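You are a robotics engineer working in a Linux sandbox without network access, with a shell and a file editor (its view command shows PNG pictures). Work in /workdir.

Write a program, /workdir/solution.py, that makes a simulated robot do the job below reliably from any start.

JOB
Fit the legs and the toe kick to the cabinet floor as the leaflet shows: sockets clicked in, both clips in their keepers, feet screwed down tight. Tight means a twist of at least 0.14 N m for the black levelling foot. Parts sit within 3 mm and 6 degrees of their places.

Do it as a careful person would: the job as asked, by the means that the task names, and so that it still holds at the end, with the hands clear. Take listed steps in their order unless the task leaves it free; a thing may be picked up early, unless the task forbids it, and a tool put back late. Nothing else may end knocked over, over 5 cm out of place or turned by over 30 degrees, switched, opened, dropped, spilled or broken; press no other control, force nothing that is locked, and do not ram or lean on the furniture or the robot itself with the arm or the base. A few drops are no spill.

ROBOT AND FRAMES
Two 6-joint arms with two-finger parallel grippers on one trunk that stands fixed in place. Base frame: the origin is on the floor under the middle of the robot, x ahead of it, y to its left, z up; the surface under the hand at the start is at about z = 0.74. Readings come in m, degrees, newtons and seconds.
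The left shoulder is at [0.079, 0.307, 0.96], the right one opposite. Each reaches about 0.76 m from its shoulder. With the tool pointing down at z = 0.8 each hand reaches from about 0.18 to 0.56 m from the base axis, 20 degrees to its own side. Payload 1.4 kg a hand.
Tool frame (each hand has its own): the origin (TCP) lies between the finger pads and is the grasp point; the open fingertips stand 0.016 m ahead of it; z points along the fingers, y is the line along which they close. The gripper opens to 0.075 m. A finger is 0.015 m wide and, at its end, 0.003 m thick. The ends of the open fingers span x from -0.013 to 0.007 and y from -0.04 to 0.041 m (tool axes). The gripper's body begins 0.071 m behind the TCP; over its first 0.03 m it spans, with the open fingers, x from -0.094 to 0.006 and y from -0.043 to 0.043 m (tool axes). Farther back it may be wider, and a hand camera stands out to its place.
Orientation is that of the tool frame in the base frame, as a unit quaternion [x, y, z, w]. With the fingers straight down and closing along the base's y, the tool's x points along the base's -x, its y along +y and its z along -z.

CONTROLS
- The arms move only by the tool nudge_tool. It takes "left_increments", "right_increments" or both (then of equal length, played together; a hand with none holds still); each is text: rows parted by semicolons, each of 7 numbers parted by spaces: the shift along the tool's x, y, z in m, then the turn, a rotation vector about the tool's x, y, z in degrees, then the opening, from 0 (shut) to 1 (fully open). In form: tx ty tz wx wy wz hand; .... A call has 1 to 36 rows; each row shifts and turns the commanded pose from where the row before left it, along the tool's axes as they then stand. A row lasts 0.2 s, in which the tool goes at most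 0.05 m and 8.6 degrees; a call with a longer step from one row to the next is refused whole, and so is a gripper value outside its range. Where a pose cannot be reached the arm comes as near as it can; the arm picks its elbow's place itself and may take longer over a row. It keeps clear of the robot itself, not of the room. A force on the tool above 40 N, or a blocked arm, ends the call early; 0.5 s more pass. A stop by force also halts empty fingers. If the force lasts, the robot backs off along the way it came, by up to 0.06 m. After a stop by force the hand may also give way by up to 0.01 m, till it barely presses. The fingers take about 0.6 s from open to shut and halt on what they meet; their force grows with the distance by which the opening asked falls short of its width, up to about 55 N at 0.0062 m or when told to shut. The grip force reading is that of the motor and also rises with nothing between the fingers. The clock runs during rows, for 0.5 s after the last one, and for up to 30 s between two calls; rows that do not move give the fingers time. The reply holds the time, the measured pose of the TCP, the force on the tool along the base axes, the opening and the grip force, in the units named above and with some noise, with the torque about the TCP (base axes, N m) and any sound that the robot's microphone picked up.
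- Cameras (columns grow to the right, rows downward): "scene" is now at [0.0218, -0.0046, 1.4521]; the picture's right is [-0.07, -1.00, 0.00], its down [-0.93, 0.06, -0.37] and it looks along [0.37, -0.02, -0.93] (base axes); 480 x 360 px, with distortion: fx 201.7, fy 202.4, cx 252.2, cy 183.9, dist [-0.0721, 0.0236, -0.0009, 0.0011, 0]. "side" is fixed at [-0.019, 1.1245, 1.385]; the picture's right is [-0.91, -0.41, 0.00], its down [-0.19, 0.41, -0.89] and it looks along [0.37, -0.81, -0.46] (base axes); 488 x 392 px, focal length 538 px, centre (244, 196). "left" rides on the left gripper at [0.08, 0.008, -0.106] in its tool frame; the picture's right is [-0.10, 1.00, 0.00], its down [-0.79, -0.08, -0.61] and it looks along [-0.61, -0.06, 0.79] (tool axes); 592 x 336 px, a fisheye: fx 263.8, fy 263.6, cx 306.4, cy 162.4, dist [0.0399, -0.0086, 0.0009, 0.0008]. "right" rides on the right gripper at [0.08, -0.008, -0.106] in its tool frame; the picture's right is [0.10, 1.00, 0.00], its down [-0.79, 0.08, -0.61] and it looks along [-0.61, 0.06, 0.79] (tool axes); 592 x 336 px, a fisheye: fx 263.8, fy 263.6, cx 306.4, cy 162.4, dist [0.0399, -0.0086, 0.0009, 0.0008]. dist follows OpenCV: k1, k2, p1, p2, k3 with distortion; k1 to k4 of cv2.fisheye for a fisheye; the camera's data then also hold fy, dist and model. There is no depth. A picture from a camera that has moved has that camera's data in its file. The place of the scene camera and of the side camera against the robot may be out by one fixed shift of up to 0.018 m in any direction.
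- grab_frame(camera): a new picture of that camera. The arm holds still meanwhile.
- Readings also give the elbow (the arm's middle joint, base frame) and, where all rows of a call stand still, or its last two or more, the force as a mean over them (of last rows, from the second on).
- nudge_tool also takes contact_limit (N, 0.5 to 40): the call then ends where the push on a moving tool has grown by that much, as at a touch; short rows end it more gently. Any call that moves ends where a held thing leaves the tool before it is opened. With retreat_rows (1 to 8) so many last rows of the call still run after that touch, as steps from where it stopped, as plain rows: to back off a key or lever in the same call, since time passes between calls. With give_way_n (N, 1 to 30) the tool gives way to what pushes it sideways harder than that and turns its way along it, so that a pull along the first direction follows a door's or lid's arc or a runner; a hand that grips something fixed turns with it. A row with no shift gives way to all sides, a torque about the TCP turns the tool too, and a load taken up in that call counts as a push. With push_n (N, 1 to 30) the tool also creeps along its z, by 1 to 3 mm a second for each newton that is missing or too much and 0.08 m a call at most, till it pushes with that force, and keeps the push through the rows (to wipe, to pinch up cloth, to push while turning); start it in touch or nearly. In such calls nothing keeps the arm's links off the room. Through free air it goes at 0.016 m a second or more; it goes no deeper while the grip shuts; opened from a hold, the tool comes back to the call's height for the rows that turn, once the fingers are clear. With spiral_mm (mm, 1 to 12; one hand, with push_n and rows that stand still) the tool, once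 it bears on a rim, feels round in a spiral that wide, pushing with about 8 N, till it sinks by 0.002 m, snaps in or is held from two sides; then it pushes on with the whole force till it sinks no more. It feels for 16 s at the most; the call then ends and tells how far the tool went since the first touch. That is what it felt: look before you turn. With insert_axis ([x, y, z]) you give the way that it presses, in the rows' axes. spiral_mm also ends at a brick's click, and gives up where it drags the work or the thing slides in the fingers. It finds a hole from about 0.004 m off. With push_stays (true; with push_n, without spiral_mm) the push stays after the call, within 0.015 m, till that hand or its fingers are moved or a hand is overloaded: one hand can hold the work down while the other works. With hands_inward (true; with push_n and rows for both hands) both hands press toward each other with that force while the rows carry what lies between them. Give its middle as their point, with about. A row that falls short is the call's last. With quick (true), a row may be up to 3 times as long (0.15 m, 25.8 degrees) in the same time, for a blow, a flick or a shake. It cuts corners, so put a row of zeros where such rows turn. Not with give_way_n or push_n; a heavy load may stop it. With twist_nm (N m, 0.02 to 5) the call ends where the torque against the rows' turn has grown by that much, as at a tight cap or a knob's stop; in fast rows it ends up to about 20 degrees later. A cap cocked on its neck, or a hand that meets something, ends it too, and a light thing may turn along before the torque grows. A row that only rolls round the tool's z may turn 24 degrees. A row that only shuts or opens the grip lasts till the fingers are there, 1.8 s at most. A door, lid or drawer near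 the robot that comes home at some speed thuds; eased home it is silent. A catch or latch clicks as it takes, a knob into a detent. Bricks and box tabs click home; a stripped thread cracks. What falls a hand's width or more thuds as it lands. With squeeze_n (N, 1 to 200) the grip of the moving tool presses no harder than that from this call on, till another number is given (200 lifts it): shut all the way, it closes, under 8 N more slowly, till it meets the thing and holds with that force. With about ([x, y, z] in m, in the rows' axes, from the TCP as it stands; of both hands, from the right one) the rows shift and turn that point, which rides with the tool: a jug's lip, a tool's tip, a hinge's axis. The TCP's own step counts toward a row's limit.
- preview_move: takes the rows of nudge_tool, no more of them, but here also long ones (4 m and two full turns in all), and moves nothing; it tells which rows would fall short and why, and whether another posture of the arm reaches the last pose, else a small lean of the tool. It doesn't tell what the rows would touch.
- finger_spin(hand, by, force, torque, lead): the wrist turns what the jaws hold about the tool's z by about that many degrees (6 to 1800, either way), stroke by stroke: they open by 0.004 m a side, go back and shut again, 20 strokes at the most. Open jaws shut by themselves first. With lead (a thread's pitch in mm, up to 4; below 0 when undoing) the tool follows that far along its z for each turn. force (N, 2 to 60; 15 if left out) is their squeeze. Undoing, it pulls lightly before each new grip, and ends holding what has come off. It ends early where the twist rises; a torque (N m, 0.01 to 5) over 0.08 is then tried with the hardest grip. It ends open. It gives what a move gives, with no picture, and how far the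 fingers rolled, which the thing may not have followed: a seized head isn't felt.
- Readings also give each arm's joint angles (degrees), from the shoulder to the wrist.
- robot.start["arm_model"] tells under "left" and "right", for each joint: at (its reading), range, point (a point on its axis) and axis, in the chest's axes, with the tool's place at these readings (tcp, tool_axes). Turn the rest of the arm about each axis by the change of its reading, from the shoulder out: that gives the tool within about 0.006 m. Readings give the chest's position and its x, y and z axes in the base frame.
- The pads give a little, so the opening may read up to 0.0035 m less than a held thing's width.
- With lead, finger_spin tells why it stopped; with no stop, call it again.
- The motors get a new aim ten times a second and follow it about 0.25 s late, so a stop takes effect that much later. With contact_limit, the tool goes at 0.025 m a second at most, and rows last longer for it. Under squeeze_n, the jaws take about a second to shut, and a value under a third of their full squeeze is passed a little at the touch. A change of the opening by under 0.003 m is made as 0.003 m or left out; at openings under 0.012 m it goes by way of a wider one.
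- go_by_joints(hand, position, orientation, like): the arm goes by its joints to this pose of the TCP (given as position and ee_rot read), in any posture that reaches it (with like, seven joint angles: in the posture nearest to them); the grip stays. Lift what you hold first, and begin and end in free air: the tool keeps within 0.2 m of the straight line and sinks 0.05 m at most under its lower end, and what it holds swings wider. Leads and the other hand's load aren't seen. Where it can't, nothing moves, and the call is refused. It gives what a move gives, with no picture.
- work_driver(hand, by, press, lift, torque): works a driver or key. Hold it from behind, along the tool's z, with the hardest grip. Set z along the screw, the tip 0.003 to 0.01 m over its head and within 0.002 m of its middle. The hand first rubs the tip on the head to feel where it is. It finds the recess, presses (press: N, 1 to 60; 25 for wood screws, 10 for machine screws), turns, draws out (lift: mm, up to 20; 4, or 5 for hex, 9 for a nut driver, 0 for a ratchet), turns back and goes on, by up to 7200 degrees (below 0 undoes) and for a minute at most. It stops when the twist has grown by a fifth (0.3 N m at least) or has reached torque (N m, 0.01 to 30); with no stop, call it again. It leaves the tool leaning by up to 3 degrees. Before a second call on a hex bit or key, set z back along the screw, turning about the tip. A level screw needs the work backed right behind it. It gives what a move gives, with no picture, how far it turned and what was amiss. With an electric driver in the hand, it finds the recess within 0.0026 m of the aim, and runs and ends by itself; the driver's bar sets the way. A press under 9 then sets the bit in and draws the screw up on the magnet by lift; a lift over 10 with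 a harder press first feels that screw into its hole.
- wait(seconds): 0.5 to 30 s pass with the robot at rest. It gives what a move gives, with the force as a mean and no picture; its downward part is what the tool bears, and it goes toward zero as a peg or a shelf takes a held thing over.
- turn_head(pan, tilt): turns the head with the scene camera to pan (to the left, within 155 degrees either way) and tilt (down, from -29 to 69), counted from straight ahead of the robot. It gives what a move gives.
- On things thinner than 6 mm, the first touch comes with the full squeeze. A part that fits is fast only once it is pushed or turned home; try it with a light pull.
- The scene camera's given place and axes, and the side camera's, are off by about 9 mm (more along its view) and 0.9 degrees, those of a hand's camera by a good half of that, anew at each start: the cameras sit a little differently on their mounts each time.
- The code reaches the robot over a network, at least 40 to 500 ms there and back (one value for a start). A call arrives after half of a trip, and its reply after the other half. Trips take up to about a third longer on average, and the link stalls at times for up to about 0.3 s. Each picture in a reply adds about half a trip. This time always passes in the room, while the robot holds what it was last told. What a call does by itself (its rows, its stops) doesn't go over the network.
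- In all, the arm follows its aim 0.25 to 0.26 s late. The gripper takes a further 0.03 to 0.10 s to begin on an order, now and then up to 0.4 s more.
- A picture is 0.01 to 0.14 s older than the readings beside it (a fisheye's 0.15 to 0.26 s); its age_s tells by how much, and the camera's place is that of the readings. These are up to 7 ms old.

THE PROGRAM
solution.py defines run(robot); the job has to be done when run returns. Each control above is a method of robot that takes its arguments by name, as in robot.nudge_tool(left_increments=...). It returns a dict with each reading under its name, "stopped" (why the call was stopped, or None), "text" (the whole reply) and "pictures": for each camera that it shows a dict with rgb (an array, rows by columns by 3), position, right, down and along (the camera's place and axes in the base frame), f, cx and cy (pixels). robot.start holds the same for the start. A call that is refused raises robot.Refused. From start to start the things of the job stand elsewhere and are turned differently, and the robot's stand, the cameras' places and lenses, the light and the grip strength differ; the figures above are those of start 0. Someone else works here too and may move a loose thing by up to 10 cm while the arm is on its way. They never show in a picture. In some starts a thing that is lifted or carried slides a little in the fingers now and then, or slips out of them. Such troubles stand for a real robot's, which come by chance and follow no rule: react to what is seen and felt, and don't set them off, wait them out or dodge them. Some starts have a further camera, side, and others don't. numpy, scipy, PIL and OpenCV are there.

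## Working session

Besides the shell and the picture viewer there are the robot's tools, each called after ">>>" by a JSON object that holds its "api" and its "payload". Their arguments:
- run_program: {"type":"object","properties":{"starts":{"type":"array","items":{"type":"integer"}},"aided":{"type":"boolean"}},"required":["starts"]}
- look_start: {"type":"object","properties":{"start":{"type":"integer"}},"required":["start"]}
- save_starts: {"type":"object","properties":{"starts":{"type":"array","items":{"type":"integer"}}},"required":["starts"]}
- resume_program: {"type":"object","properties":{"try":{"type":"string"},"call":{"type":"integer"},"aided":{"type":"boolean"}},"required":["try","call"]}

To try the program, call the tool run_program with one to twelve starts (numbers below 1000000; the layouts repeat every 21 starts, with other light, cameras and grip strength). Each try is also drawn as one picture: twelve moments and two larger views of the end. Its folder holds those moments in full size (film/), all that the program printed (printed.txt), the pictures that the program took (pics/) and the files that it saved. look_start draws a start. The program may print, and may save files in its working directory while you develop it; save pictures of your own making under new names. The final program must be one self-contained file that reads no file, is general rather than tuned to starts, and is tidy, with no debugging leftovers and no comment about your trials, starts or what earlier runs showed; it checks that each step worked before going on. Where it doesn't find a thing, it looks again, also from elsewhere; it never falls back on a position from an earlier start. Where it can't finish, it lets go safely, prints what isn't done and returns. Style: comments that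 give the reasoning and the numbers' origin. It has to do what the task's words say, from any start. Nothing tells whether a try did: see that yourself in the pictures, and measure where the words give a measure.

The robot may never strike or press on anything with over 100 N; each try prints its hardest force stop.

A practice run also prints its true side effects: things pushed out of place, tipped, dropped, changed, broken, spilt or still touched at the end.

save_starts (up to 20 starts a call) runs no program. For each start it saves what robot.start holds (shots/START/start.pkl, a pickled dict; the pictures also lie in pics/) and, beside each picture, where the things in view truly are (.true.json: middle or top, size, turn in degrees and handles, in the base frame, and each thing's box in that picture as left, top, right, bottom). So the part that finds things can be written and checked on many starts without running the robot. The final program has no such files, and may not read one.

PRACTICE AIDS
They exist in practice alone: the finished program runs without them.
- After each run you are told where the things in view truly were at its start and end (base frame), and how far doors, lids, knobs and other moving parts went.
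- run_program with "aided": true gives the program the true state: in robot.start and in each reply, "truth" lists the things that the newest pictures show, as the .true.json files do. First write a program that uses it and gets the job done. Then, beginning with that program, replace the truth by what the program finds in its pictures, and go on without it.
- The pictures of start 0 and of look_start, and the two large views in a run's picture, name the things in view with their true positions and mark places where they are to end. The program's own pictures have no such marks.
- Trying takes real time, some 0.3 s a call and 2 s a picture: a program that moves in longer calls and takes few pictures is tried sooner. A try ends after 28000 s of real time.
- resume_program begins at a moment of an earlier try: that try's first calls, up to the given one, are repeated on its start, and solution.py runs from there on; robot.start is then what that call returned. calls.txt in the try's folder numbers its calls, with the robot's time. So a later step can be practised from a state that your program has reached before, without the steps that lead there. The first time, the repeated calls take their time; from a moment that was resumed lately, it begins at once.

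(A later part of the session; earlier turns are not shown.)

>>> {"api": "run_program", "payload": {"starts": [271,274,257,258,259,260,261,262]}}

```text
start 271: the program ran to its end; ended at 2024 s after 976 calls; force stops 0; side effects: none; picture: runs/083_start271/film.png
truly, at the start (base frame, m): cabinet floor panel middle [0.414, -0.046, 0.749], turned -90.0 degrees; grey cabinet leg middle [0.442, 0.24, 0.779], turned -31.0 degrees; grey cabinet leg middle [0.655, 0.257, 0.779], turned 145.0 degrees; grey cabinet leg middle [0.408, -0.43, 0.779], turned -70.0 degrees; grey cabinet leg middle [0.3, -0.491, 0.779], turned -155.0 degrees; blue toe kick clip middle [0.578, 0.042, 0.75], turned -10.0 degrees; blue toe kick clip middle [0.518, -0.528, 0.75], turned 68.0 degrees; brown toe kick board middle [0.23, 0.058, 0.782], turned -91.0 degrees; black leg socket middle [0.253, -0.406, 0.756], turned 101.0 degrees; black levelling foot middle [0.193, 0.315, 0.755], turned 105.0 degrees; black leg socket middle [0.209, -0.204, 0.756], turned -45.0 degrees; black levelling foot middle [0.516, 0.222, 0.755], turned -78.0 degrees; black leg socket middle [0.624, -0.374, 0.756], turned 52.0 degrees; black levelling foot middle [0.606, 0.389, 0.755], turned -119.0 degrees; black leg socket middle [0.497, -0.411, 0.756], turned 141.0 degrees; black levelling foot middle [0.386, 0.41, 0.755], turned -64.0 degrees
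truly, at the end (base frame, m): cabinet floor panel middle [0.414, -0.046, 0.749], turned -90.0 degrees; grey cabinet leg middle [0.494, 0.084, 0.803], turned 0.0 degrees; grey cabinet leg middle [0.368, 0.084, 0.803], turned 90.0 degrees; grey cabinet leg middle [0.494, -0.176, 0.803], turned 0.0 degrees; grey cabinet leg middle [0.369, -0.177, 0.803], turned -91.0 degrees; blue toe kick clip middle [0.358, 0.084, 0.79], turned -91.0 degrees; blue toe kick clip middle [0.358, -0.176, 0.79], turned -92.0 degrees; brown toe kick board middle [0.32, -0.046, 0.8], turned -90.0 degrees; black leg socket middle [0.494, -0.176, 0.764], turned 90.0 degrees; black levelling foot middle [0.368, 0.084, 0.843], turned 59.0 degrees; black leg socket middle [0.369, 0.083, 0.764], turned 90.0 degrees; black levelling foot middle [0.494, -0.176, 0.843], turned -153.0 degrees; black leg socket middle [0.494, 0.084, 0.764], turned 90.0 degrees; black levelling foot middle [0.369, -0.177, 0.843], turned 165.0 degrees; black leg socket middle [0.369, -0.177, 0.764], turned 90.0 degrees; black levelling foot middle [0.494, 0.084, 0.843], turned 146.0 degrees
Setback: the left arm was stopped on its way: out of reach.

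start 274: the program ran to its end; ended at 2213 s after 1119 calls; force stops 0; side effects: none; picture: runs/083_start274/film.png
truly, at the start (base frame, m): cabinet floor panel middle [0.448, 0.055, 0.749], turned -86.0 degrees; grey cabinet leg middle [0.625, 0.315, 0.779], turned 93.0 degrees; grey cabinet leg middle [0.684, 0.356, 0.779], turned -36.0 degrees; grey cabinet leg middle [0.249, -0.212, 0.779], turned 28.0 degrees; grey cabinet leg middle [0.732, -0.266, 0.779], turned -26.0 degrees; blue toe kick clip middle [0.666, 0.449, 0.75], turned 136.0 degrees; blue toe kick clip middle [0.479, -0.377, 0.75], turned 39.0 degrees; brown toe kick board middle [0.255, 0.093, 0.782], turned -90.0 degrees; black leg socket middle [0.343, -0.361, 0.756], turned 103.0 degrees; black levelling foot middle [0.536, 0.352, 0.755], turned -11.0 degrees; black leg socket middle [0.536, -0.304, 0.756], turned 176.0 degrees; black levelling foot middle [0.364, 0.329, 0.755], turned 173.0 degrees; black leg socket middle [0.629, -0.11, 0.756], turned -97.0 degrees; black levelling foot middle [0.639, 0.06, 0.755], turned 21.0 degrees; black leg socket middle [0.663, -0.225, 0.756], turned 75.0 degrees; black levelling foot middle [0.417, 0.456, 0.757], turned -26.0 degrees
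truly, at the end (base frame, m): cabinet floor panel middle [0.448, 0.055, 0.749], turned -86.0 degrees; grey cabinet leg middle [0.519, 0.19, 0.803], turned 93.0 degrees; grey cabinet leg middle [0.411, -0.078, 0.803], turned -84.0 degrees; grey cabinet leg middle [0.536, -0.07, 0.803], turned 93.0 degrees; grey cabinet leg middle [0.394, 0.181, 0.803], turned 93.0 degrees; blue toe kick clip middle [0.383, 0.181, 0.79], turned -85.0 degrees; blue toe kick clip middle [0.401, -0.079, 0.79], turned -86.0 degrees; brown toe kick board middle [0.354, 0.048, 0.8], turned -86.0 degrees; black leg socket middle [0.519, 0.19, 0.764], turned 94.0 degrees; black levelling foot middle [0.411, -0.078, 0.843], turned -112.0 degrees; black leg socket middle [0.536, -0.07, 0.764], turned -86.0 degrees; black levelling foot middle [0.519, 0.19, 0.843], turned -95.0 degrees; black leg socket middle [0.411, -0.078, 0.764], turned -86.0 degrees; black levelling foot middle [0.394, 0.181, 0.843], turned -83.0 degrees; black leg socket middle [0.394, 0.182, 0.764], turned 94.0 degrees; black levelling foot middle [0.536, -0.07, 0.843], turned -111.0 degrees
Setback: as the leg sits in the fingers, it cannot be fitted.
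Setback: the left hand has met something.
Setback: the panel is not where it was.

start 257: the program ran to its end; ended at 1578 s after 772 calls; force stops 0; side effects: plinth clip0 is still touched; picture: runs/083_start257/film.png
truly, at the start (base frame, m): cabinet floor panel middle [0.514, 0.037, 0.749], turned -91.0 degrees; grey cabinet leg middle [0.317, 0.207, 0.779], turned 151.0 degrees; grey cabinet leg middle [0.517, 0.341, 0.779], turned -138.0 degrees; grey cabinet leg middle [0.666, -0.434, 0.779], turned -156.0 degrees; grey cabinet leg middle [0.348, -0.379, 0.779], turned -131.0 degrees; blue toe kick clip middle [0.628, 0.34, 0.75], turned 174.0 degrees; blue toe kick clip middle [0.439, -0.329, 0.75], turned -101.0 degrees; brown toe kick board middle [0.308, -0.136, 0.782], turned 96.0 degrees; black leg socket middle [0.689, -0.145, 0.756], turned 125.0 degrees; black levelling foot middle [0.338, 0.321, 0.755], turned 39.0 degrees; black leg socket middle [0.712, -0.312, 0.756], turned -3.0 degrees; black levelling foot middle [0.619, 0.535, 0.755], turned 108.0 degrees; black leg socket middle [0.56, -0.235, 0.759], turned -90.0 degrees; black levelling foot middle [0.565, 0.462, 0.757], turned -22.0 degrees; black leg socket middle [0.793, -0.238, 0.756], turned 17.0 degrees; black levelling foot middle [0.42, 0.323, 0.755], turned -64.0 degrees
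truly, at the end (base frame, m): cabinet floor panel middle [0.514, 0.037, 0.749], turned -91.0 degrees; grey cabinet leg middle [0.47, 0.167, 0.803], turned 179.0 degrees; grey cabinet leg middle [0.595, 0.166, 0.803], turned 179.0 degrees; grey cabinet leg middle [0.467, -0.093, 0.803], turned -91.0 degrees; grey cabinet leg middle [0.593, -0.094, 0.803], turned 179.0 degrees; blue toe kick clip middle [0.459, 0.168, 0.81], turned -92.0 degrees; blue toe kick clip middle [0.459, 0.167, 0.79], turned -89.0 degrees; brown toe kick board middle [0.42, 0.036, 0.8], turned -91.0 degrees; black leg socket middle [0.47, 0.167, 0.764], turned -91.0 degrees; black levelling foot middle [0.338, 0.321, 0.755], turned 39.0 degrees; black leg socket middle [0.593, -0.094, 0.764], turned 89.0 degrees; black levelling foot middle [0.619, 0.535, 0.755], turned 108.0 degrees; black leg socket middle [0.595, 0.166, 0.764], turned -91.0 degrees; black levelling foot middle [0.565, 0.462, 0.757], turned -22.0 degrees; black leg socket middle [0.468, -0.093, 0.764], turned 89.0 degrees; black levelling foot middle [0.42, 0.323, 0.755], turned -64.0 degrees
Setback: the clip's tongue does not go into its keeper.
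Setback: the clip is not in its place.
Setback: the clip slipped out of the fingers.
Setback: the clip slipped out of the fingers.
Setback: the clip slipped out of the fingers.
Setback: the clip's tongue does not go into its keeper.
Setback: the clip's tongue does not go into its keeper.
ld,*a,**k))
                                                          ~^^^^^^^^^^^^
  File "solution.py", line 2983, in _
    if Dev.troubles>=MAX_TROUBLES: raise TooMany('too many troubles')
                                   ^^^^^^^^^^^^^^^^^^^^^^^^^^^^^^^^^^
<run_path>.TooMany: too many troubles

start 258: the program ran to its end; ended at 2050 s after 1005 calls; force stops 0; side effects: none; picture: runs/083_start258/film.png
truly, at the start (base frame, m): cabinet floor panel middle [0.449, 0.066, 0.749], turned -84.0 degrees; grey cabinet leg middle [0.308, 0.504, 0.779], turned -161.0 degrees; grey cabinet leg middle [0.635, 0.217, 0.779], turned 165.0 degrees; grey cabinet leg middle [0.548, -0.34, 0.779], turned -89.0 degrees; grey cabinet leg middle [0.495, -0.338, 0.779], turned 83.0 degrees; blue toe kick clip middle [0.384, 0.53, 0.75], turned -20.0 degrees; blue toe kick clip middle [0.679, -0.271, 0.75], turned -64.0 degrees; brown toe kick board middle [0.251, 0.051, 0.782], turned -86.0 degrees; black leg socket middle [0.299, -0.219, 0.756], turned 86.0 degrees; black levelling foot middle [0.58, 0.532, 0.755], turned 174.0 degrees; black leg socket middle [0.43, -0.235, 0.759], turned -90.0 degrees; black levelling foot middle [0.344, 0.343, 0.755], turned -129.0 degrees; black leg socket middle [0.436, -0.458, 0.756], turned -7.0 degrees; black levelling foot middle [0.713, 0.291, 0.755], turned -1.0 degrees; black leg socket middle [0.658, -0.409, 0.756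], turned -94.0 degrees; black levelling foot middle [0.648, 0.409, 0.755], turned -46.0 degrees
truly, at the end (base frame, m): cabinet floor panel middle [0.45, 0.066, 0.749], turned -84.0 degrees; grey cabinet leg middle [0.516, 0.204, 0.803], turned -175.0 degrees; grey cabinet leg middle [0.392, 0.191, 0.803], turned -174.0 degrees; grey cabinet leg middle [0.418, -0.068, 0.803], turned 4.0 degrees; grey cabinet leg middle [0.543, -0.055, 0.803], turned 97.0 degrees; blue toe kick clip middle [0.407, -0.069, 0.79], turned -84.0 degrees; blue toe kick clip middle [0.381, 0.19, 0.79], turned -84.0 degrees; brown toe kick board middle [0.356, 0.055, 0.8], turned -84.0 degrees; black leg socket middle [0.418, -0.068, 0.764], turned 95.0 degrees; black levelling foot middle [0.543, -0.055, 0.843], turned 106.0 degrees; black leg socket middle [0.542, -0.055, 0.764], turned -84.0 degrees; black levelling foot middle [0.516, 0.204, 0.843], turned -109.0 degrees; black leg socket middle [0.516, 0.204, 0.764], turned -84.0 degrees; black levelling foot middle [0.392, 0.191, 0.843], turned -118.0 degrees; black leg socket middle [0.392, 0.191, 0.764], turned -84.0 degrees; black levelling foot middle [0.418, -0.068, 0.843], turned -102.0 degrees

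start 259: the program ran to its end; ended at 2433 s after 1191 calls; force stops 0; side effects: none; picture: runs/083_start259/film.png
truly, at the start (base frame, m): cabinet floor panel middle [0.466, -0.081, 0.749], turned -89.0 degrees; grey cabinet leg middle [0.522, 0.386, 0.779], turned -20.0 degrees; grey cabinet leg middle [0.439, 0.226, 0.779], turned -111.0 degrees; grey cabinet leg middle [0.312, -0.528, 0.779], turned -60.0 degrees; grey cabinet leg middle [0.511, -0.45, 0.779], turned -61.0 degrees; blue toe kick clip middle [0.549, 0.169, 0.75], turned -73.0 degrees; blue toe kick clip middle [0.682, -0.356, 0.75], turned 88.0 degrees; brown toe kick board middle [0.283, 0.071, 0.782], turned -94.0 degrees; black leg socket middle [0.35, -0.335, 0.759], turned -90.0 degrees; black levelling foot middle [0.529, 0.271, 0.757], turned -135.0 degrees; black leg socket middle [0.262, -0.369, 0.756], turned 44.0 degrees; black levelling foot middle [0.336, 0.409, 0.755], turned 138.0 degrees; black leg socket middle [0.413, -0.592, 0.756], turned -106.0 degrees; black levelling foot middle [0.662, 0.231, 0.755], turned 120.0 degrees; black leg socket middle [0.59, -0.335, 0.759], turned -90.0 degrees; black levelling foot middle [0.612, 0.43, 0.755], turned 105.0 degrees
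truly, at the end (base frame, m): cabinet floor panel middle [0.466, -0.081, 0.749], turned -89.0 degrees; grey cabinet leg middle [0.419, 0.049, 0.803], turned -90.0 degrees; grey cabinet leg middle [0.545, 0.05, 0.803], turned -89.0 degrees; grey cabinet leg middle [0.547, -0.21, 0.803], turned -1.0 degrees; grey cabinet leg middle [0.423, -0.211, 0.804], turned 1.0 degrees; blue toe kick clip middle [0.412, -0.211, 0.791], turned -90.0 degrees; blue toe kick clip middle [0.407, 0.048, 0.79], turned -89.0 degrees; brown toe kick board middle [0.372, -0.081, 0.801], turned -89.0 degrees; black leg socket middle [0.422, -0.212, 0.765], turned -89.0 degrees; black levelling foot middle [0.545, 0.05, 0.843], turned -105.0 degrees; black leg socket middle [0.545, 0.05, 0.764], turned 90.0 degrees; black levelling foot middle [0.547, -0.21, 0.843], turned -27.0 degrees; black leg socket middle [0.547, -0.21, 0.764], turned -89.0 degrees; black levelling foot middle [0.419, 0.049, 0.843], turned -81.0 degrees; black leg socket middle [0.42, 0.048, 0.764], turned -90.0 degrees; black levelling foot middle [0.423, -0.211, 0.844], turned 115.0 degrees
Setback: the leg slipped out of the fingers.
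Setback: the foot slipped out of the fingers.
Setback: the right hand has met something.
Setback: the left hand has met something.

start 260: the program ran to its end; ended at 2485 s after 1079 calls; force stops 0; side effects: none; picture: runs/083_start260/film.png
truly, at the start (base frame, m): cabinet floor panel middle [0.403, 0.046, 0.749], turned -87.0 degrees; grey cabinet leg middle [0.653, 0.304, 0.779], turned 82.0 degrees; grey cabinet leg middle [0.483, 0.287, 0.779], turned 0.0 degrees; grey cabinet leg middle [0.315, -0.308, 0.779], turned -42.0 degrees; grey cabinet leg middle [0.583, -0.434, 0.779], turned -74.0 degrees; blue toe kick clip middle [0.476, 0.552, 0.75], turned -121.0 degrees; blue toe kick clip middle [0.653, -0.281, 0.75], turned -158.0 degrees; brown toe kick board middle [0.207, 0.035, 0.782], turned 92.0 degrees; black leg socket middle [0.344, -0.399, 0.756], turned -43.0 degrees; black levelling foot middle [0.408, 0.413, 0.76], turned -31.0 degrees; black leg socket middle [0.38, -0.235, 0.759], turned -90.0 degrees; black levelling foot middle [0.565, 0.298, 0.755], turned 109.0 degrees; black leg socket middle [0.235, -0.357, 0.756], turned -167.0 degrees; black levelling foot middle [0.293, 0.301, 0.755], turned -144.0 degrees; black leg socket middle [0.493, -0.409, 0.756], turned 3.0 degrees; black levelling foot middle [0.581, 0.148, 0.755], turned 26.0 degrees
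truly, at the end (base frame, m): cabinet floor panel middle [0.403, 0.046, 0.749], turned -87.0 degrees; grey cabinet leg middle [0.364, -0.086, 0.803], turned 2.0 degrees; grey cabinet leg middle [0.477, 0.18, 0.803], turned 2.0 degrees; grey cabinet leg middle [0.489, -0.08, 0.803], turned 2.0 degrees; grey cabinet leg middle [0.351, 0.174, 0.803], turned 3.0 degrees; blue toe kick clip middle [0.353, -0.087, 0.79], turned -86.0 degrees; blue toe kick clip middle [0.341, 0.172, 0.79], turned -86.0 degrees; brown toe kick board middle [0.309, 0.04, 0.8], turned -87.0 degrees; black leg socket middle [0.476, 0.18, 0.764], turned -87.0 degrees; black levelling foot middle [0.477, 0.18, 0.843], turned -118.0 degrees; black leg socket middle [0.489, -0.08, 0.764], turned -87.0 degrees; black levelling foot middle [0.489, -0.08, 0.843], turned 66.0 degrees; black leg socket middle [0.352, 0.174, 0.764], turned -87.0 degrees; black levelling foot middle [0.364, -0.086, 0.843], turned 98.0 degrees; black leg socket middle [0.364, -0.086, 0.764], turned 92.0 degrees; black levelling foot middle [0.351, 0.174, 0.843], turned 28.0 degrees
Setback: the leg slipped out of the fingers.
Setback: the clip's tongue does not go into its keeper.
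Setback: the foot slipped out of the fingers.

start 261: the program ran to its end; ended at 2388 s after 1191 calls; force stops 0; side effects: none; picture: runs/083_start261/film.png
truly, at the start (base frame, m): cabinet floor panel middle [0.489, -0.064, 0.749], turned -93.0 degrees; grey cabinet leg middle [0.296, 0.422, 0.779], turned 70.0 degrees; grey cabinet leg middle [0.627, 0.233, 0.779], turned 75.0 degrees; grey cabinet leg middle [0.722, -0.457, 0.779], turned -126.0 degrees; grey cabinet leg middle [0.629, -0.391, 0.779], turned 84.0 degrees; blue toe kick clip middle [0.44, 0.215, 0.75], turned -2.0 degrees; blue toe kick clip middle [0.464, -0.461, 0.75], turned -7.0 degrees; brown toe kick board middle [0.288, -0.013, 0.782], turned -95.0 degrees; black leg socket middle [0.342, -0.317, 0.756], turned -136.0 degrees; black levelling foot middle [0.468, 0.313, 0.76], turned 44.0 degrees; black leg socket middle [0.48, -0.335, 0.759], turned -90.0 degrees; black levelling foot middle [0.318, 0.241, 0.755], turned 116.0 degrees; black leg socket middle [0.314, -0.474, 0.756], turned -92.0 degrees; black levelling foot middle [0.513, 0.448, 0.755], turned 165.0 degrees; black leg socket middle [0.493, -0.578, 0.756], turned -17.0 degrees; black levelling foot middle [0.726, 0.293, 0.755], turned 103.0 degrees
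truly, at the end (base frame, m): cabinet floor panel middle [0.489, -0.064, 0.749], turned -93.0 degrees; grey cabinet leg middle [0.451, 0.068, 0.803], turned -2.0 degrees; grey cabinet leg middle [0.576, 0.062, 0.803], turned 85.0 degrees; grey cabinet leg middle [0.437, -0.192, 0.803], turned -92.0 degrees; grey cabinet leg middle [0.562, -0.198, 0.803], turned 87.0 degrees; blue toe kick clip middle [0.44, 0.069, 0.79], turned -93.0 degrees; blue toe kick clip middle [0.426, -0.191, 0.79], turned -93.0 degrees; brown toe kick board middle [0.395, -0.06, 0.8], turned -93.0 degrees; black leg socket middle [0.437, -0.192, 0.764], turned -93.0 degrees; black levelling foot middle [0.451, 0.068, 0.843], turned 12.0 degrees; black leg socket middle [0.562, -0.198, 0.764], turned -93.0 degrees; black levelling foot middle [0.562, -0.198, 0.843], turned 102.0 degrees; black leg socket middle [0.576, 0.062, 0.764], turned -93.0 degrees; black levelling foot middle [0.576, 0.062, 0.843], turned 101.0 degrees; black leg socket middle [0.451, 0.068, 0.764], turned 87.0 degrees; black levelling foot middle [0.437, -0.192, 0.843], turned -81.0 degrees

start 262: the program ran to its end; ended at 2602 s after 1304 calls; force stops 0; side effects: none; picture: runs/083_start262/film.png
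truly, at the start (base frame, m): cabinet floor panel middle [0.508, 0.037, 0.749], turned -94.0 degrees; grey cabinet leg middle [0.275, 0.303, 0.779], turned -87.0 degrees; grey cabinet leg middle [0.543, 0.533, 0.779], turned 93.0 degrees; grey cabinet leg middle [0.353, -0.387, 0.779], turned 34.0 degrees; grey cabinet leg middle [0.333, -0.296, 0.779], turned 0.0 degrees; blue toe kick clip middle [0.627, 0.299, 0.75], turned 28.0 degrees; blue toe kick clip middle [0.523, -0.354, 0.75], turned -127.0 degrees; brown toe kick board middle [0.332, 0.145, 0.782], turned -92.0 degrees; black leg socket middle [0.288, -0.197, 0.756], turned -89.0 degrees; black levelling foot middle [0.436, 0.51, 0.755], turned 25.0 degrees; black leg socket middle [0.48, -0.235, 0.759], turned -90.0 degrees; black levelling foot middle [0.713, 0.307, 0.755], turned -102.0 degrees; black leg socket middle [0.692, -0.328, 0.756], turned -88.0 degrees; black levelling foot middle [0.418, 0.292, 0.755], turned 43.0 degrees; black leg socket middle [0.605, -0.491, 0.756], turned 31.0 degrees; black levelling foot middle [0.56, 0.371, 0.757], turned 108.0 degrees
truly, at the end (base frame, m): cabinet floor panel middle [0.507, 0.038, 0.749], turned -94.0 degrees; grey cabinet leg middle [0.471, 0.17, 0.803], turned -94.0 degrees; grey cabinet leg middle [0.595, 0.162, 0.803], turned 86.0 degrees; grey cabinet leg middle [0.578, -0.097, 0.803], turned 86.0 degrees; grey cabinet leg middle [0.454, -0.089, 0.803], turned -4.0 degrees; blue toe kick clip middle [0.443, -0.089, 0.79], turned -92.0 degrees; blue toe kick clip middle [0.46, 0.171, 0.79], turned -92.0 degrees; brown toe kick board middle [0.414, 0.042, 0.8], turned -93.0 degrees; black leg socket middle [0.596, 0.162, 0.764],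 turned 86.0 degrees; black levelling foot middle [0.471, 0.17, 0.843], turned -54.0 degrees; black leg socket middle [0.578, -0.097, 0.764], turned -94.0 degrees; black levelling foot middle [0.454, -0.089, 0.843], turned 89.0 degrees; black leg socket middle [0.471, 0.17, 0.764], turned 86.0 degrees; black levelling foot middle [0.578, -0.097, 0.843], turned -97.0 degrees; black leg socket middle [0.454, -0.089, 0.764], turned 86.0 degrees; black levelling foot middle [0.595, 0.162, 0.843], turned 127.0 degrees
Setback: the socket slipped out of the fingers.
```

```bash
cd /workdir && ls src && wc -l src/* && ls runs | grep ^083 && grep -E "^ *[0-9]+ (==|!!|>>|plan)" runs/083_start257/log.txt | cut -c1-220 | tail -90
```

```text
p1_geometry.py
p2_shapes.py
p3_vision.py
p4_kinds.py
p5_world.py
p6_arm.py
p7_survey.py
p8_plan.py
p9_job.py
   196 src/p1_geometry.py
   194 src/p2_shapes.py
   345 src/p3_vision.py
   163 src/p4_kinds.py
   571 src/p5_world.py
   252 src/p6_arm.py
   109 src/p7_survey.py
   302 src/p8_plan.py
   711 src/p9_job.py
  2843 total
083_start257
083_start258
083_start259
083_start260
083_start261
083_start262
083_start271
083_start274
 710 >>   work 540 [-1.2  2.5 12.5] [ 0.3  0.3 -2.2] F [ 0.3  1.1 -2.7] T [-0.03, -0.05, 0.04] w40.8 z792.1
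 710 !! TROUBLE the clip's tongue does not go into its keeper call 540 pic 76 attempt step fit_clip
 713 plan clip [462 170 801] left c1.3 g0 w0.8 lean1 room19 roll29 -> lean1 room19 roll29 [500 280 746] STAGE 0.3s
 719 >> watch 78 q0.72 [-109.8   27.7   -4.9] [-10.3  -6.3  -1.1] no truth
 727 >> lower 766.7:1.1 764.7:1.7 763.1:2.0 760.9:0.9 758.0:1.0 757.9:4.0 756.9:7.9 [-111.5   31.2  -41.4] [-0.  -0.2 -1.2]
 731 == STEP toe kick [414.  39.] call 558 t1131 cpu115
 742 >> check_board [ 0.6  0.  -0.2] [-0.2 -0.1  0. ] no truth
 742 == result toe kick True [ 0.6  0.  -0.2] [-0.2 -0.1  0. ] no truth
 742 == STEP clip [469. 168.] call 565 t1150 cpu119
 742 plan clip [492 279 750] left c2.5 g288 w0.0 lean8 room23 roll1 -> lean7 room24 roll17 [469 168 780] final 0.0s
 748 plan clip [490 282 750] left c2.5 g288 w0.0 lean8 room24 roll1 -> lean7 room24 roll17 [469 169 780] final 0.0s
 752 >> grasped clip w40.8 call 576
 756 >> watch 83 q0.80 [ 1.8 -0.9 91.2] [ 0.3 -0.   0.1] no truth
 761 >> watch 84 q0.72 [-1.6  1.4 70.4] [0.1 0.6 1.2] no truth
 770 >>   work 588 [-2.6  1.2 52.8] [0.2 0.9 0.2] F [0.  0.4 0.9] T [0.04, 0.07, 0.01] w40.8 z832.4
 772 >>   work 589 [-1.9 -0.4 19.7] [0.1 0.7 0.2] F [-1.   0.1  0.6] T [0.01, 0.03, -0.03] w40.8 z799.3
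 774 >>   work 590 [-0.6  2.1  2.5] [0.5 0.2 0.4] F [ 1.  -0.2  6.6] T [0.07, -0.04, 0.07] w40.8 z782.1
 778 >> measure 85 True q0.74 [0.  0.5 6.3] [-0.6 -1.1  2.8] no truth
 781 >> measure 86 True q0.73 [ 1.8 -0.1  7.8] [-4.8 -1.4  0.4] no truth
 785 >> measure 87 True q0.75 [-0.8  0.5  7.7] [-6.6  0.1  0.7] no truth
 785 !! TROUBLE the clip is not in its place call 601 pic 87 attempt step check
 794 == STEP toe kick [413.  39.] call 606 t1237 cpu124
 805 >> check_board [ 0.7  0.1 -0.1] [-0.2 -0.1  0.1] no truth
 805 == result toe kick True [ 0.7  0.1 -0.1] [-0.2 -0.1  0.1] no truth
 805 == STEP clip [469. 168.] call 613 t1256 cpu128
 805 plan clip [460 169 799] left c2.9 g288 w0.0 lean1 room19 roll16 -> lean7 room24 roll17 [469 168 780] final 0.0s
 810 plan clip [458 168 800] left c3.0 g288 w0.0 lean8 room24 roll17 -> lean7 room24 roll17 [469 169 780] final 0.0s
 816 !! TROUBLE the clip slipped out of the fingers call 624 pic 92 attempt step fit_clip bring carry_out grasp follow send
 823 == STEP clip [470. 169.] call 630 t1295 cpu130
 824 plan clip [627 340 750] left c11.0 g59 w0.5 lean30 room11 roll52 -> lean30 room16 roll99 [300 180 740] STAGE 1.2s
 831 plan clip [630 340 750] left c11.0 g59 w0.5 lean30 room10 roll52 -> lean30 room16 roll99 [300 180 740] STAGE 1.3s
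 838 >> grasped clip w40.8 call 643
 843 >> watch 96 q0.90 [  -5.  -168.3  -11.2] [  0.2  -0.5 -89.3] no truth
 849 >> lower 763.2:1.3 761.5:1.4 760.1:2.0 757.5:0.8 756.4:8.2 [ -11.3 -169.8  -40.2] [  0.3   0.4 -88.6]
 851 plan clip [299 193 750] left c3.1 g103 w0.5 lean0 room15 roll-83 -> lean0 room19 roll-12 [469 169 780] final 0.0s
 855 plan clip [300 195 750] left c3.2 g103 w0.5 lean0 room15 roll-85 -> lean0 room19 roll-11 [469 169 780] final 0.0s
 858 >> grasped clip w40.8 call 662
 859 !! TROUBLE the clip slipped out of the fingers call 663 pic 97 attempt step fit_clip bring carry_out travel follow send
 869 == STEP clip [469. 169.] call 672 t1380 cpu141
 869 plan clip [315 161 750] left c3.4 g103 w0.5 lean0 room22 roll-38 -> lean0 room19 roll-12 [469 169 780] final 0.0s
 873 plan clip [314 161 750] left c3.4 g36 w0.8 lean0 room21 roll-53 -> lean0 room20 roll-25 [469 168 780] final 0.0s
 877 !! TROUBLE the clip slipped out of the fingers call 680 pic 101 attempt step fit_clip bring carry_out grasp follow send
 885 == STEP clip [469. 168.] call 686 t1410 cpu144
 885 plan clip [325 149 750] left c6.0 g386 w0.2 lean22 room14 roll9 -> lean22 room28 roll33 [469 168 780] final 0.0s
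 889 plan clip [325 149 750] left c6.0 g386 w0.2 lean22 room14 roll9 -> lean22 room28 roll33 [469 168 780] final 0.0s
 894 >> grasped clip w39.9 call 695
 899 >> watch 105 q0.70 [ 1.6 -4.8 88.8] [-1.4 -0.2 -1.5] no truth
 903 >> watch 106 q0.69 [-1.6  0.1 68.2] [0.  0.1 1.4] no truth
 912 >>   work 704 [-2.7 -4.3 50.9] [-1.1  1.   0.6] F [-0.3 -0.2  1.4] T [-0.01, 0.07, -0.03] w39.9 z830.4
 913 >>   work 705 [-0.7 -2.4 19.2] [-0.6  0.6  0.5] F [-1.1  0.  10.2] T [-0.15, 0.13, -0.02] w39.9 z798.7
 917 >>   work 706 [-3.2 -4.2 10.9] [-0.7  0.9  0.3] F [-7.5  2.2 32.6] T [-0.2, 0.24, 0.01] w39.9 z790.4
 919 >>   work 707 [-0.9  1.  18.8] [0.3 0.7 0.3] F [-2.6  2.3  8.5] T [-0.09, 0.07, 0.01] w39.9 z798.4
 922 >>   work 708 [-2.4 -1.1 11.1] [0.4 1.2 1.4] F [-7.4  2.4 32.2] T [-0.18, 0.17, -0.1] w39.9 z790.6
 924 >>   work 709 [-1.1  2.2 19.3] [1.1 0.9 1.8] F [-2.8  1.9  5.1] T [-0.04, -0.09, -0.07] w39.9 z798.8
 927 >>   work 710 [-2.7  0.1 11.4] [ 1.1  1.1 -0.7] F [-5.7 -0.4 30.3] T [0.07, 0.27, 0.13] w39.9 z790.9
 928 >>   work 711 [-1.5  3.3 18.9] [ 1.5  0.7 -0.8] F [-4.7  1.1  6.7] T [0.02, -0.12, 0.03] w39.9 z798.4
 931 >>   work 712 [-2.6  2.1 11. ] [ 0.   1.2 -0.3] F [-10.5   0.8  33. ] T [-0.09, -0.18, 0.01] w39.9 z790.5
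 932 >>   work 713 [-1.2  4.8 19.2] [ 0.5  1.2 -0.1] F [-2.4 -0.2  8.9] T [-0.02, -0.07, -0.04] w39.9 z798.7
 935 >>   work 714 [-1.6  2.1 11.9] [0.7 1.3 3.3] F [-7.5  1.6 29.1] T [-0.04, -0.1, -0.09] w39.9 z791.5
 936 >>   work 715 [-0.8  4.9 19.5] [0.8 1.1 3.9] F [ 0.1 -1.1  6.4] T [0.0, -0.04, -0.08] w39.9 z799.0
 939 >>   work 716 [-2.1  2.1 11.5] [ 0.7  1.  -2.2] F [-8.1  0.5 30.3] T [0.01, 0.0, 0.23] w39.9 z791.1
 940 >>   work 717 [-1.5  4.7 19.2] [ 1.2  0.6 -2.5] F [-4.7  0.8  5.9] T [0.05, -0.11, 0.07] w39.9 z798.8
 940 !! TROUBLE the clip's tongue does not go into its keeper call 717 pic 106 attempt step fit_clip
 943 plan clip [464 169 809] left c1.8 g0 w0.8 lean23 room28 roll18 -> lean23 room28 roll18 [500 280 746] STAGE 0.3s
 948 >> watch 108 q0.63 [-113.    26.9   -6.9] [-2.6 -0.4  1.7] no truth
 958 >> lower 765.8:0.7 764.0:1.8 762.4:2.6 760.4:1.1 758.3:1.4 757.2:5.4 [-112.9   29.2  -41.1] [ 0.1 -0.1  0.7]
 961 == STEP toe kick [414.  39.] call 734 t1496 cpu150
 972 >> check_board [ 0.3  0.6 -0.2] [-0.1 -0.1 -0.2] no truth
 972 == result toe kick True [ 0.3  0.6 -0.2] [-0.1 -0.1 -0.2] no truth
 972 == STEP clip [470. 168.] call 741 t1515 cpu154
 973 plan clip [490 280 750] left c3.1 g103 w0.5 lean0 room19 roll-25 -> lean0 room19 roll-11 [470 168 780] final 0.0s
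 978 plan clip [489 282 750] left c3.1 g103 w0.5 lean0 room19 roll-26 -> lean0 room19 roll-12 [470 169 780] final 0.0s
 982 >> grasped clip w40.8 call 750
 986 >> watch 113 q0.67 [-0.5 -0.5 85.7] [-1.7 -0.1 -0.5] no truth
 990 >> watch 114 q0.58 [-1.2 -0.9 70.4] [ 0.4 -0.1  0.6] no truth
 999 >>   work 759 [-1.   1.7 52.6] [ 0.3  0.6 -0. ] F [-0.8  0.4  0.5] T [0.01, 0.0, 0.01] w40.8 z832.1
1000 >>   work 760 [-1.9 -0.8 19.9] [-0.   0.6 -0. ] F [ 1.1 -1.2  6.6] T [-0.05, 0.05, -0.03] w40.8 z799.5
1003 >>   work 761 [-3.4 -3.4 14.8] [-0.8  0.9  0.1] F [ 2.2 -0.3 28.8] T [-0.35, 0.07, 0.03] w40.8 z794.4
1004 >>   work 762 [-2.6 -0.7 19. ] [-0.2  0.7  0.1] F [-3.1  1.1  7.7] T [-0.08, 0.05, -0.04] w40.8 z798.6
1007 >>   work 763 [-3.4 -2.6 15.1] [-0.8  0.8  1.2] F [-2.2  1.  26.4] T [-0.32, 0.04, -0.06] w40.8 z794.6
1008 >>   work 764 [-3.  -0.2 19.7] [-0.5  0.6  1.5] F [-5.3  1.9  4.3] T [-0.06, -0.01, -0.07] w40.8 z799.3
1011 >>   work 765 [-2.4 -2.6 14.9] [-0.9  0.6 -1.1] F [-1.9 -0.9 26.5] T [-0.28, 0.02, 0.09] w40.8 z794.5
1013 >>   work 766 [-1.8 -0.1 19.4] [-0.4  0.5 -1.3] F [-1.8  0.6  4.5] T [-0.07, 0.0, 0.05] w40.8 z799.0
1016 >>   work 767 [-2.6 -3.7 14.7] [ 0.   0.5 -0.6] F [ 2.7  0.1 29.5] T [-0.25, 0.33, -0.01] w40.8 z794.3
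1017 >>   work 768 [-1.9 -0.8 19.4] [ 0.6  0.3 -0.4] F [-1.7  0.9  5.7] T [-0.08, 0.05, -0.01] w40.8 z799.0
1020 >>   work 769 [-2.6 -4.  14.8] [-0.2  0.6  2.8] F [-0.3  0.7 27.5] T [-0.33, 0.04, -0.07] w40.8 z794.4
1021 >>   work 770 [-2.2 -1.3 19.3] [0.3 0.4 3.2] F [-4.4  1.2  5.2] T [-0.09, -0.01, -0.04] w40.8 z798.9
1025 >>   work 771 [-1.7 -3.2 14.6] [-0.   0.4 -3. ] F [ 2.6 -0.2 29.2] T [-0.27, 0.24, 0.15] w40.8 z794.1
1026 >>   work 772 [-1.5 -0.3 19.1] [ 0.5  0.1 -3.1] F [-3.8  0.7  4.8] T [-0.03, 0.07, 0.09] w40.8 z798.7
1026 !! TROUBLE the clip's tongue does not go into its keeper call 772 pic 114 attempt step fit_clip
```

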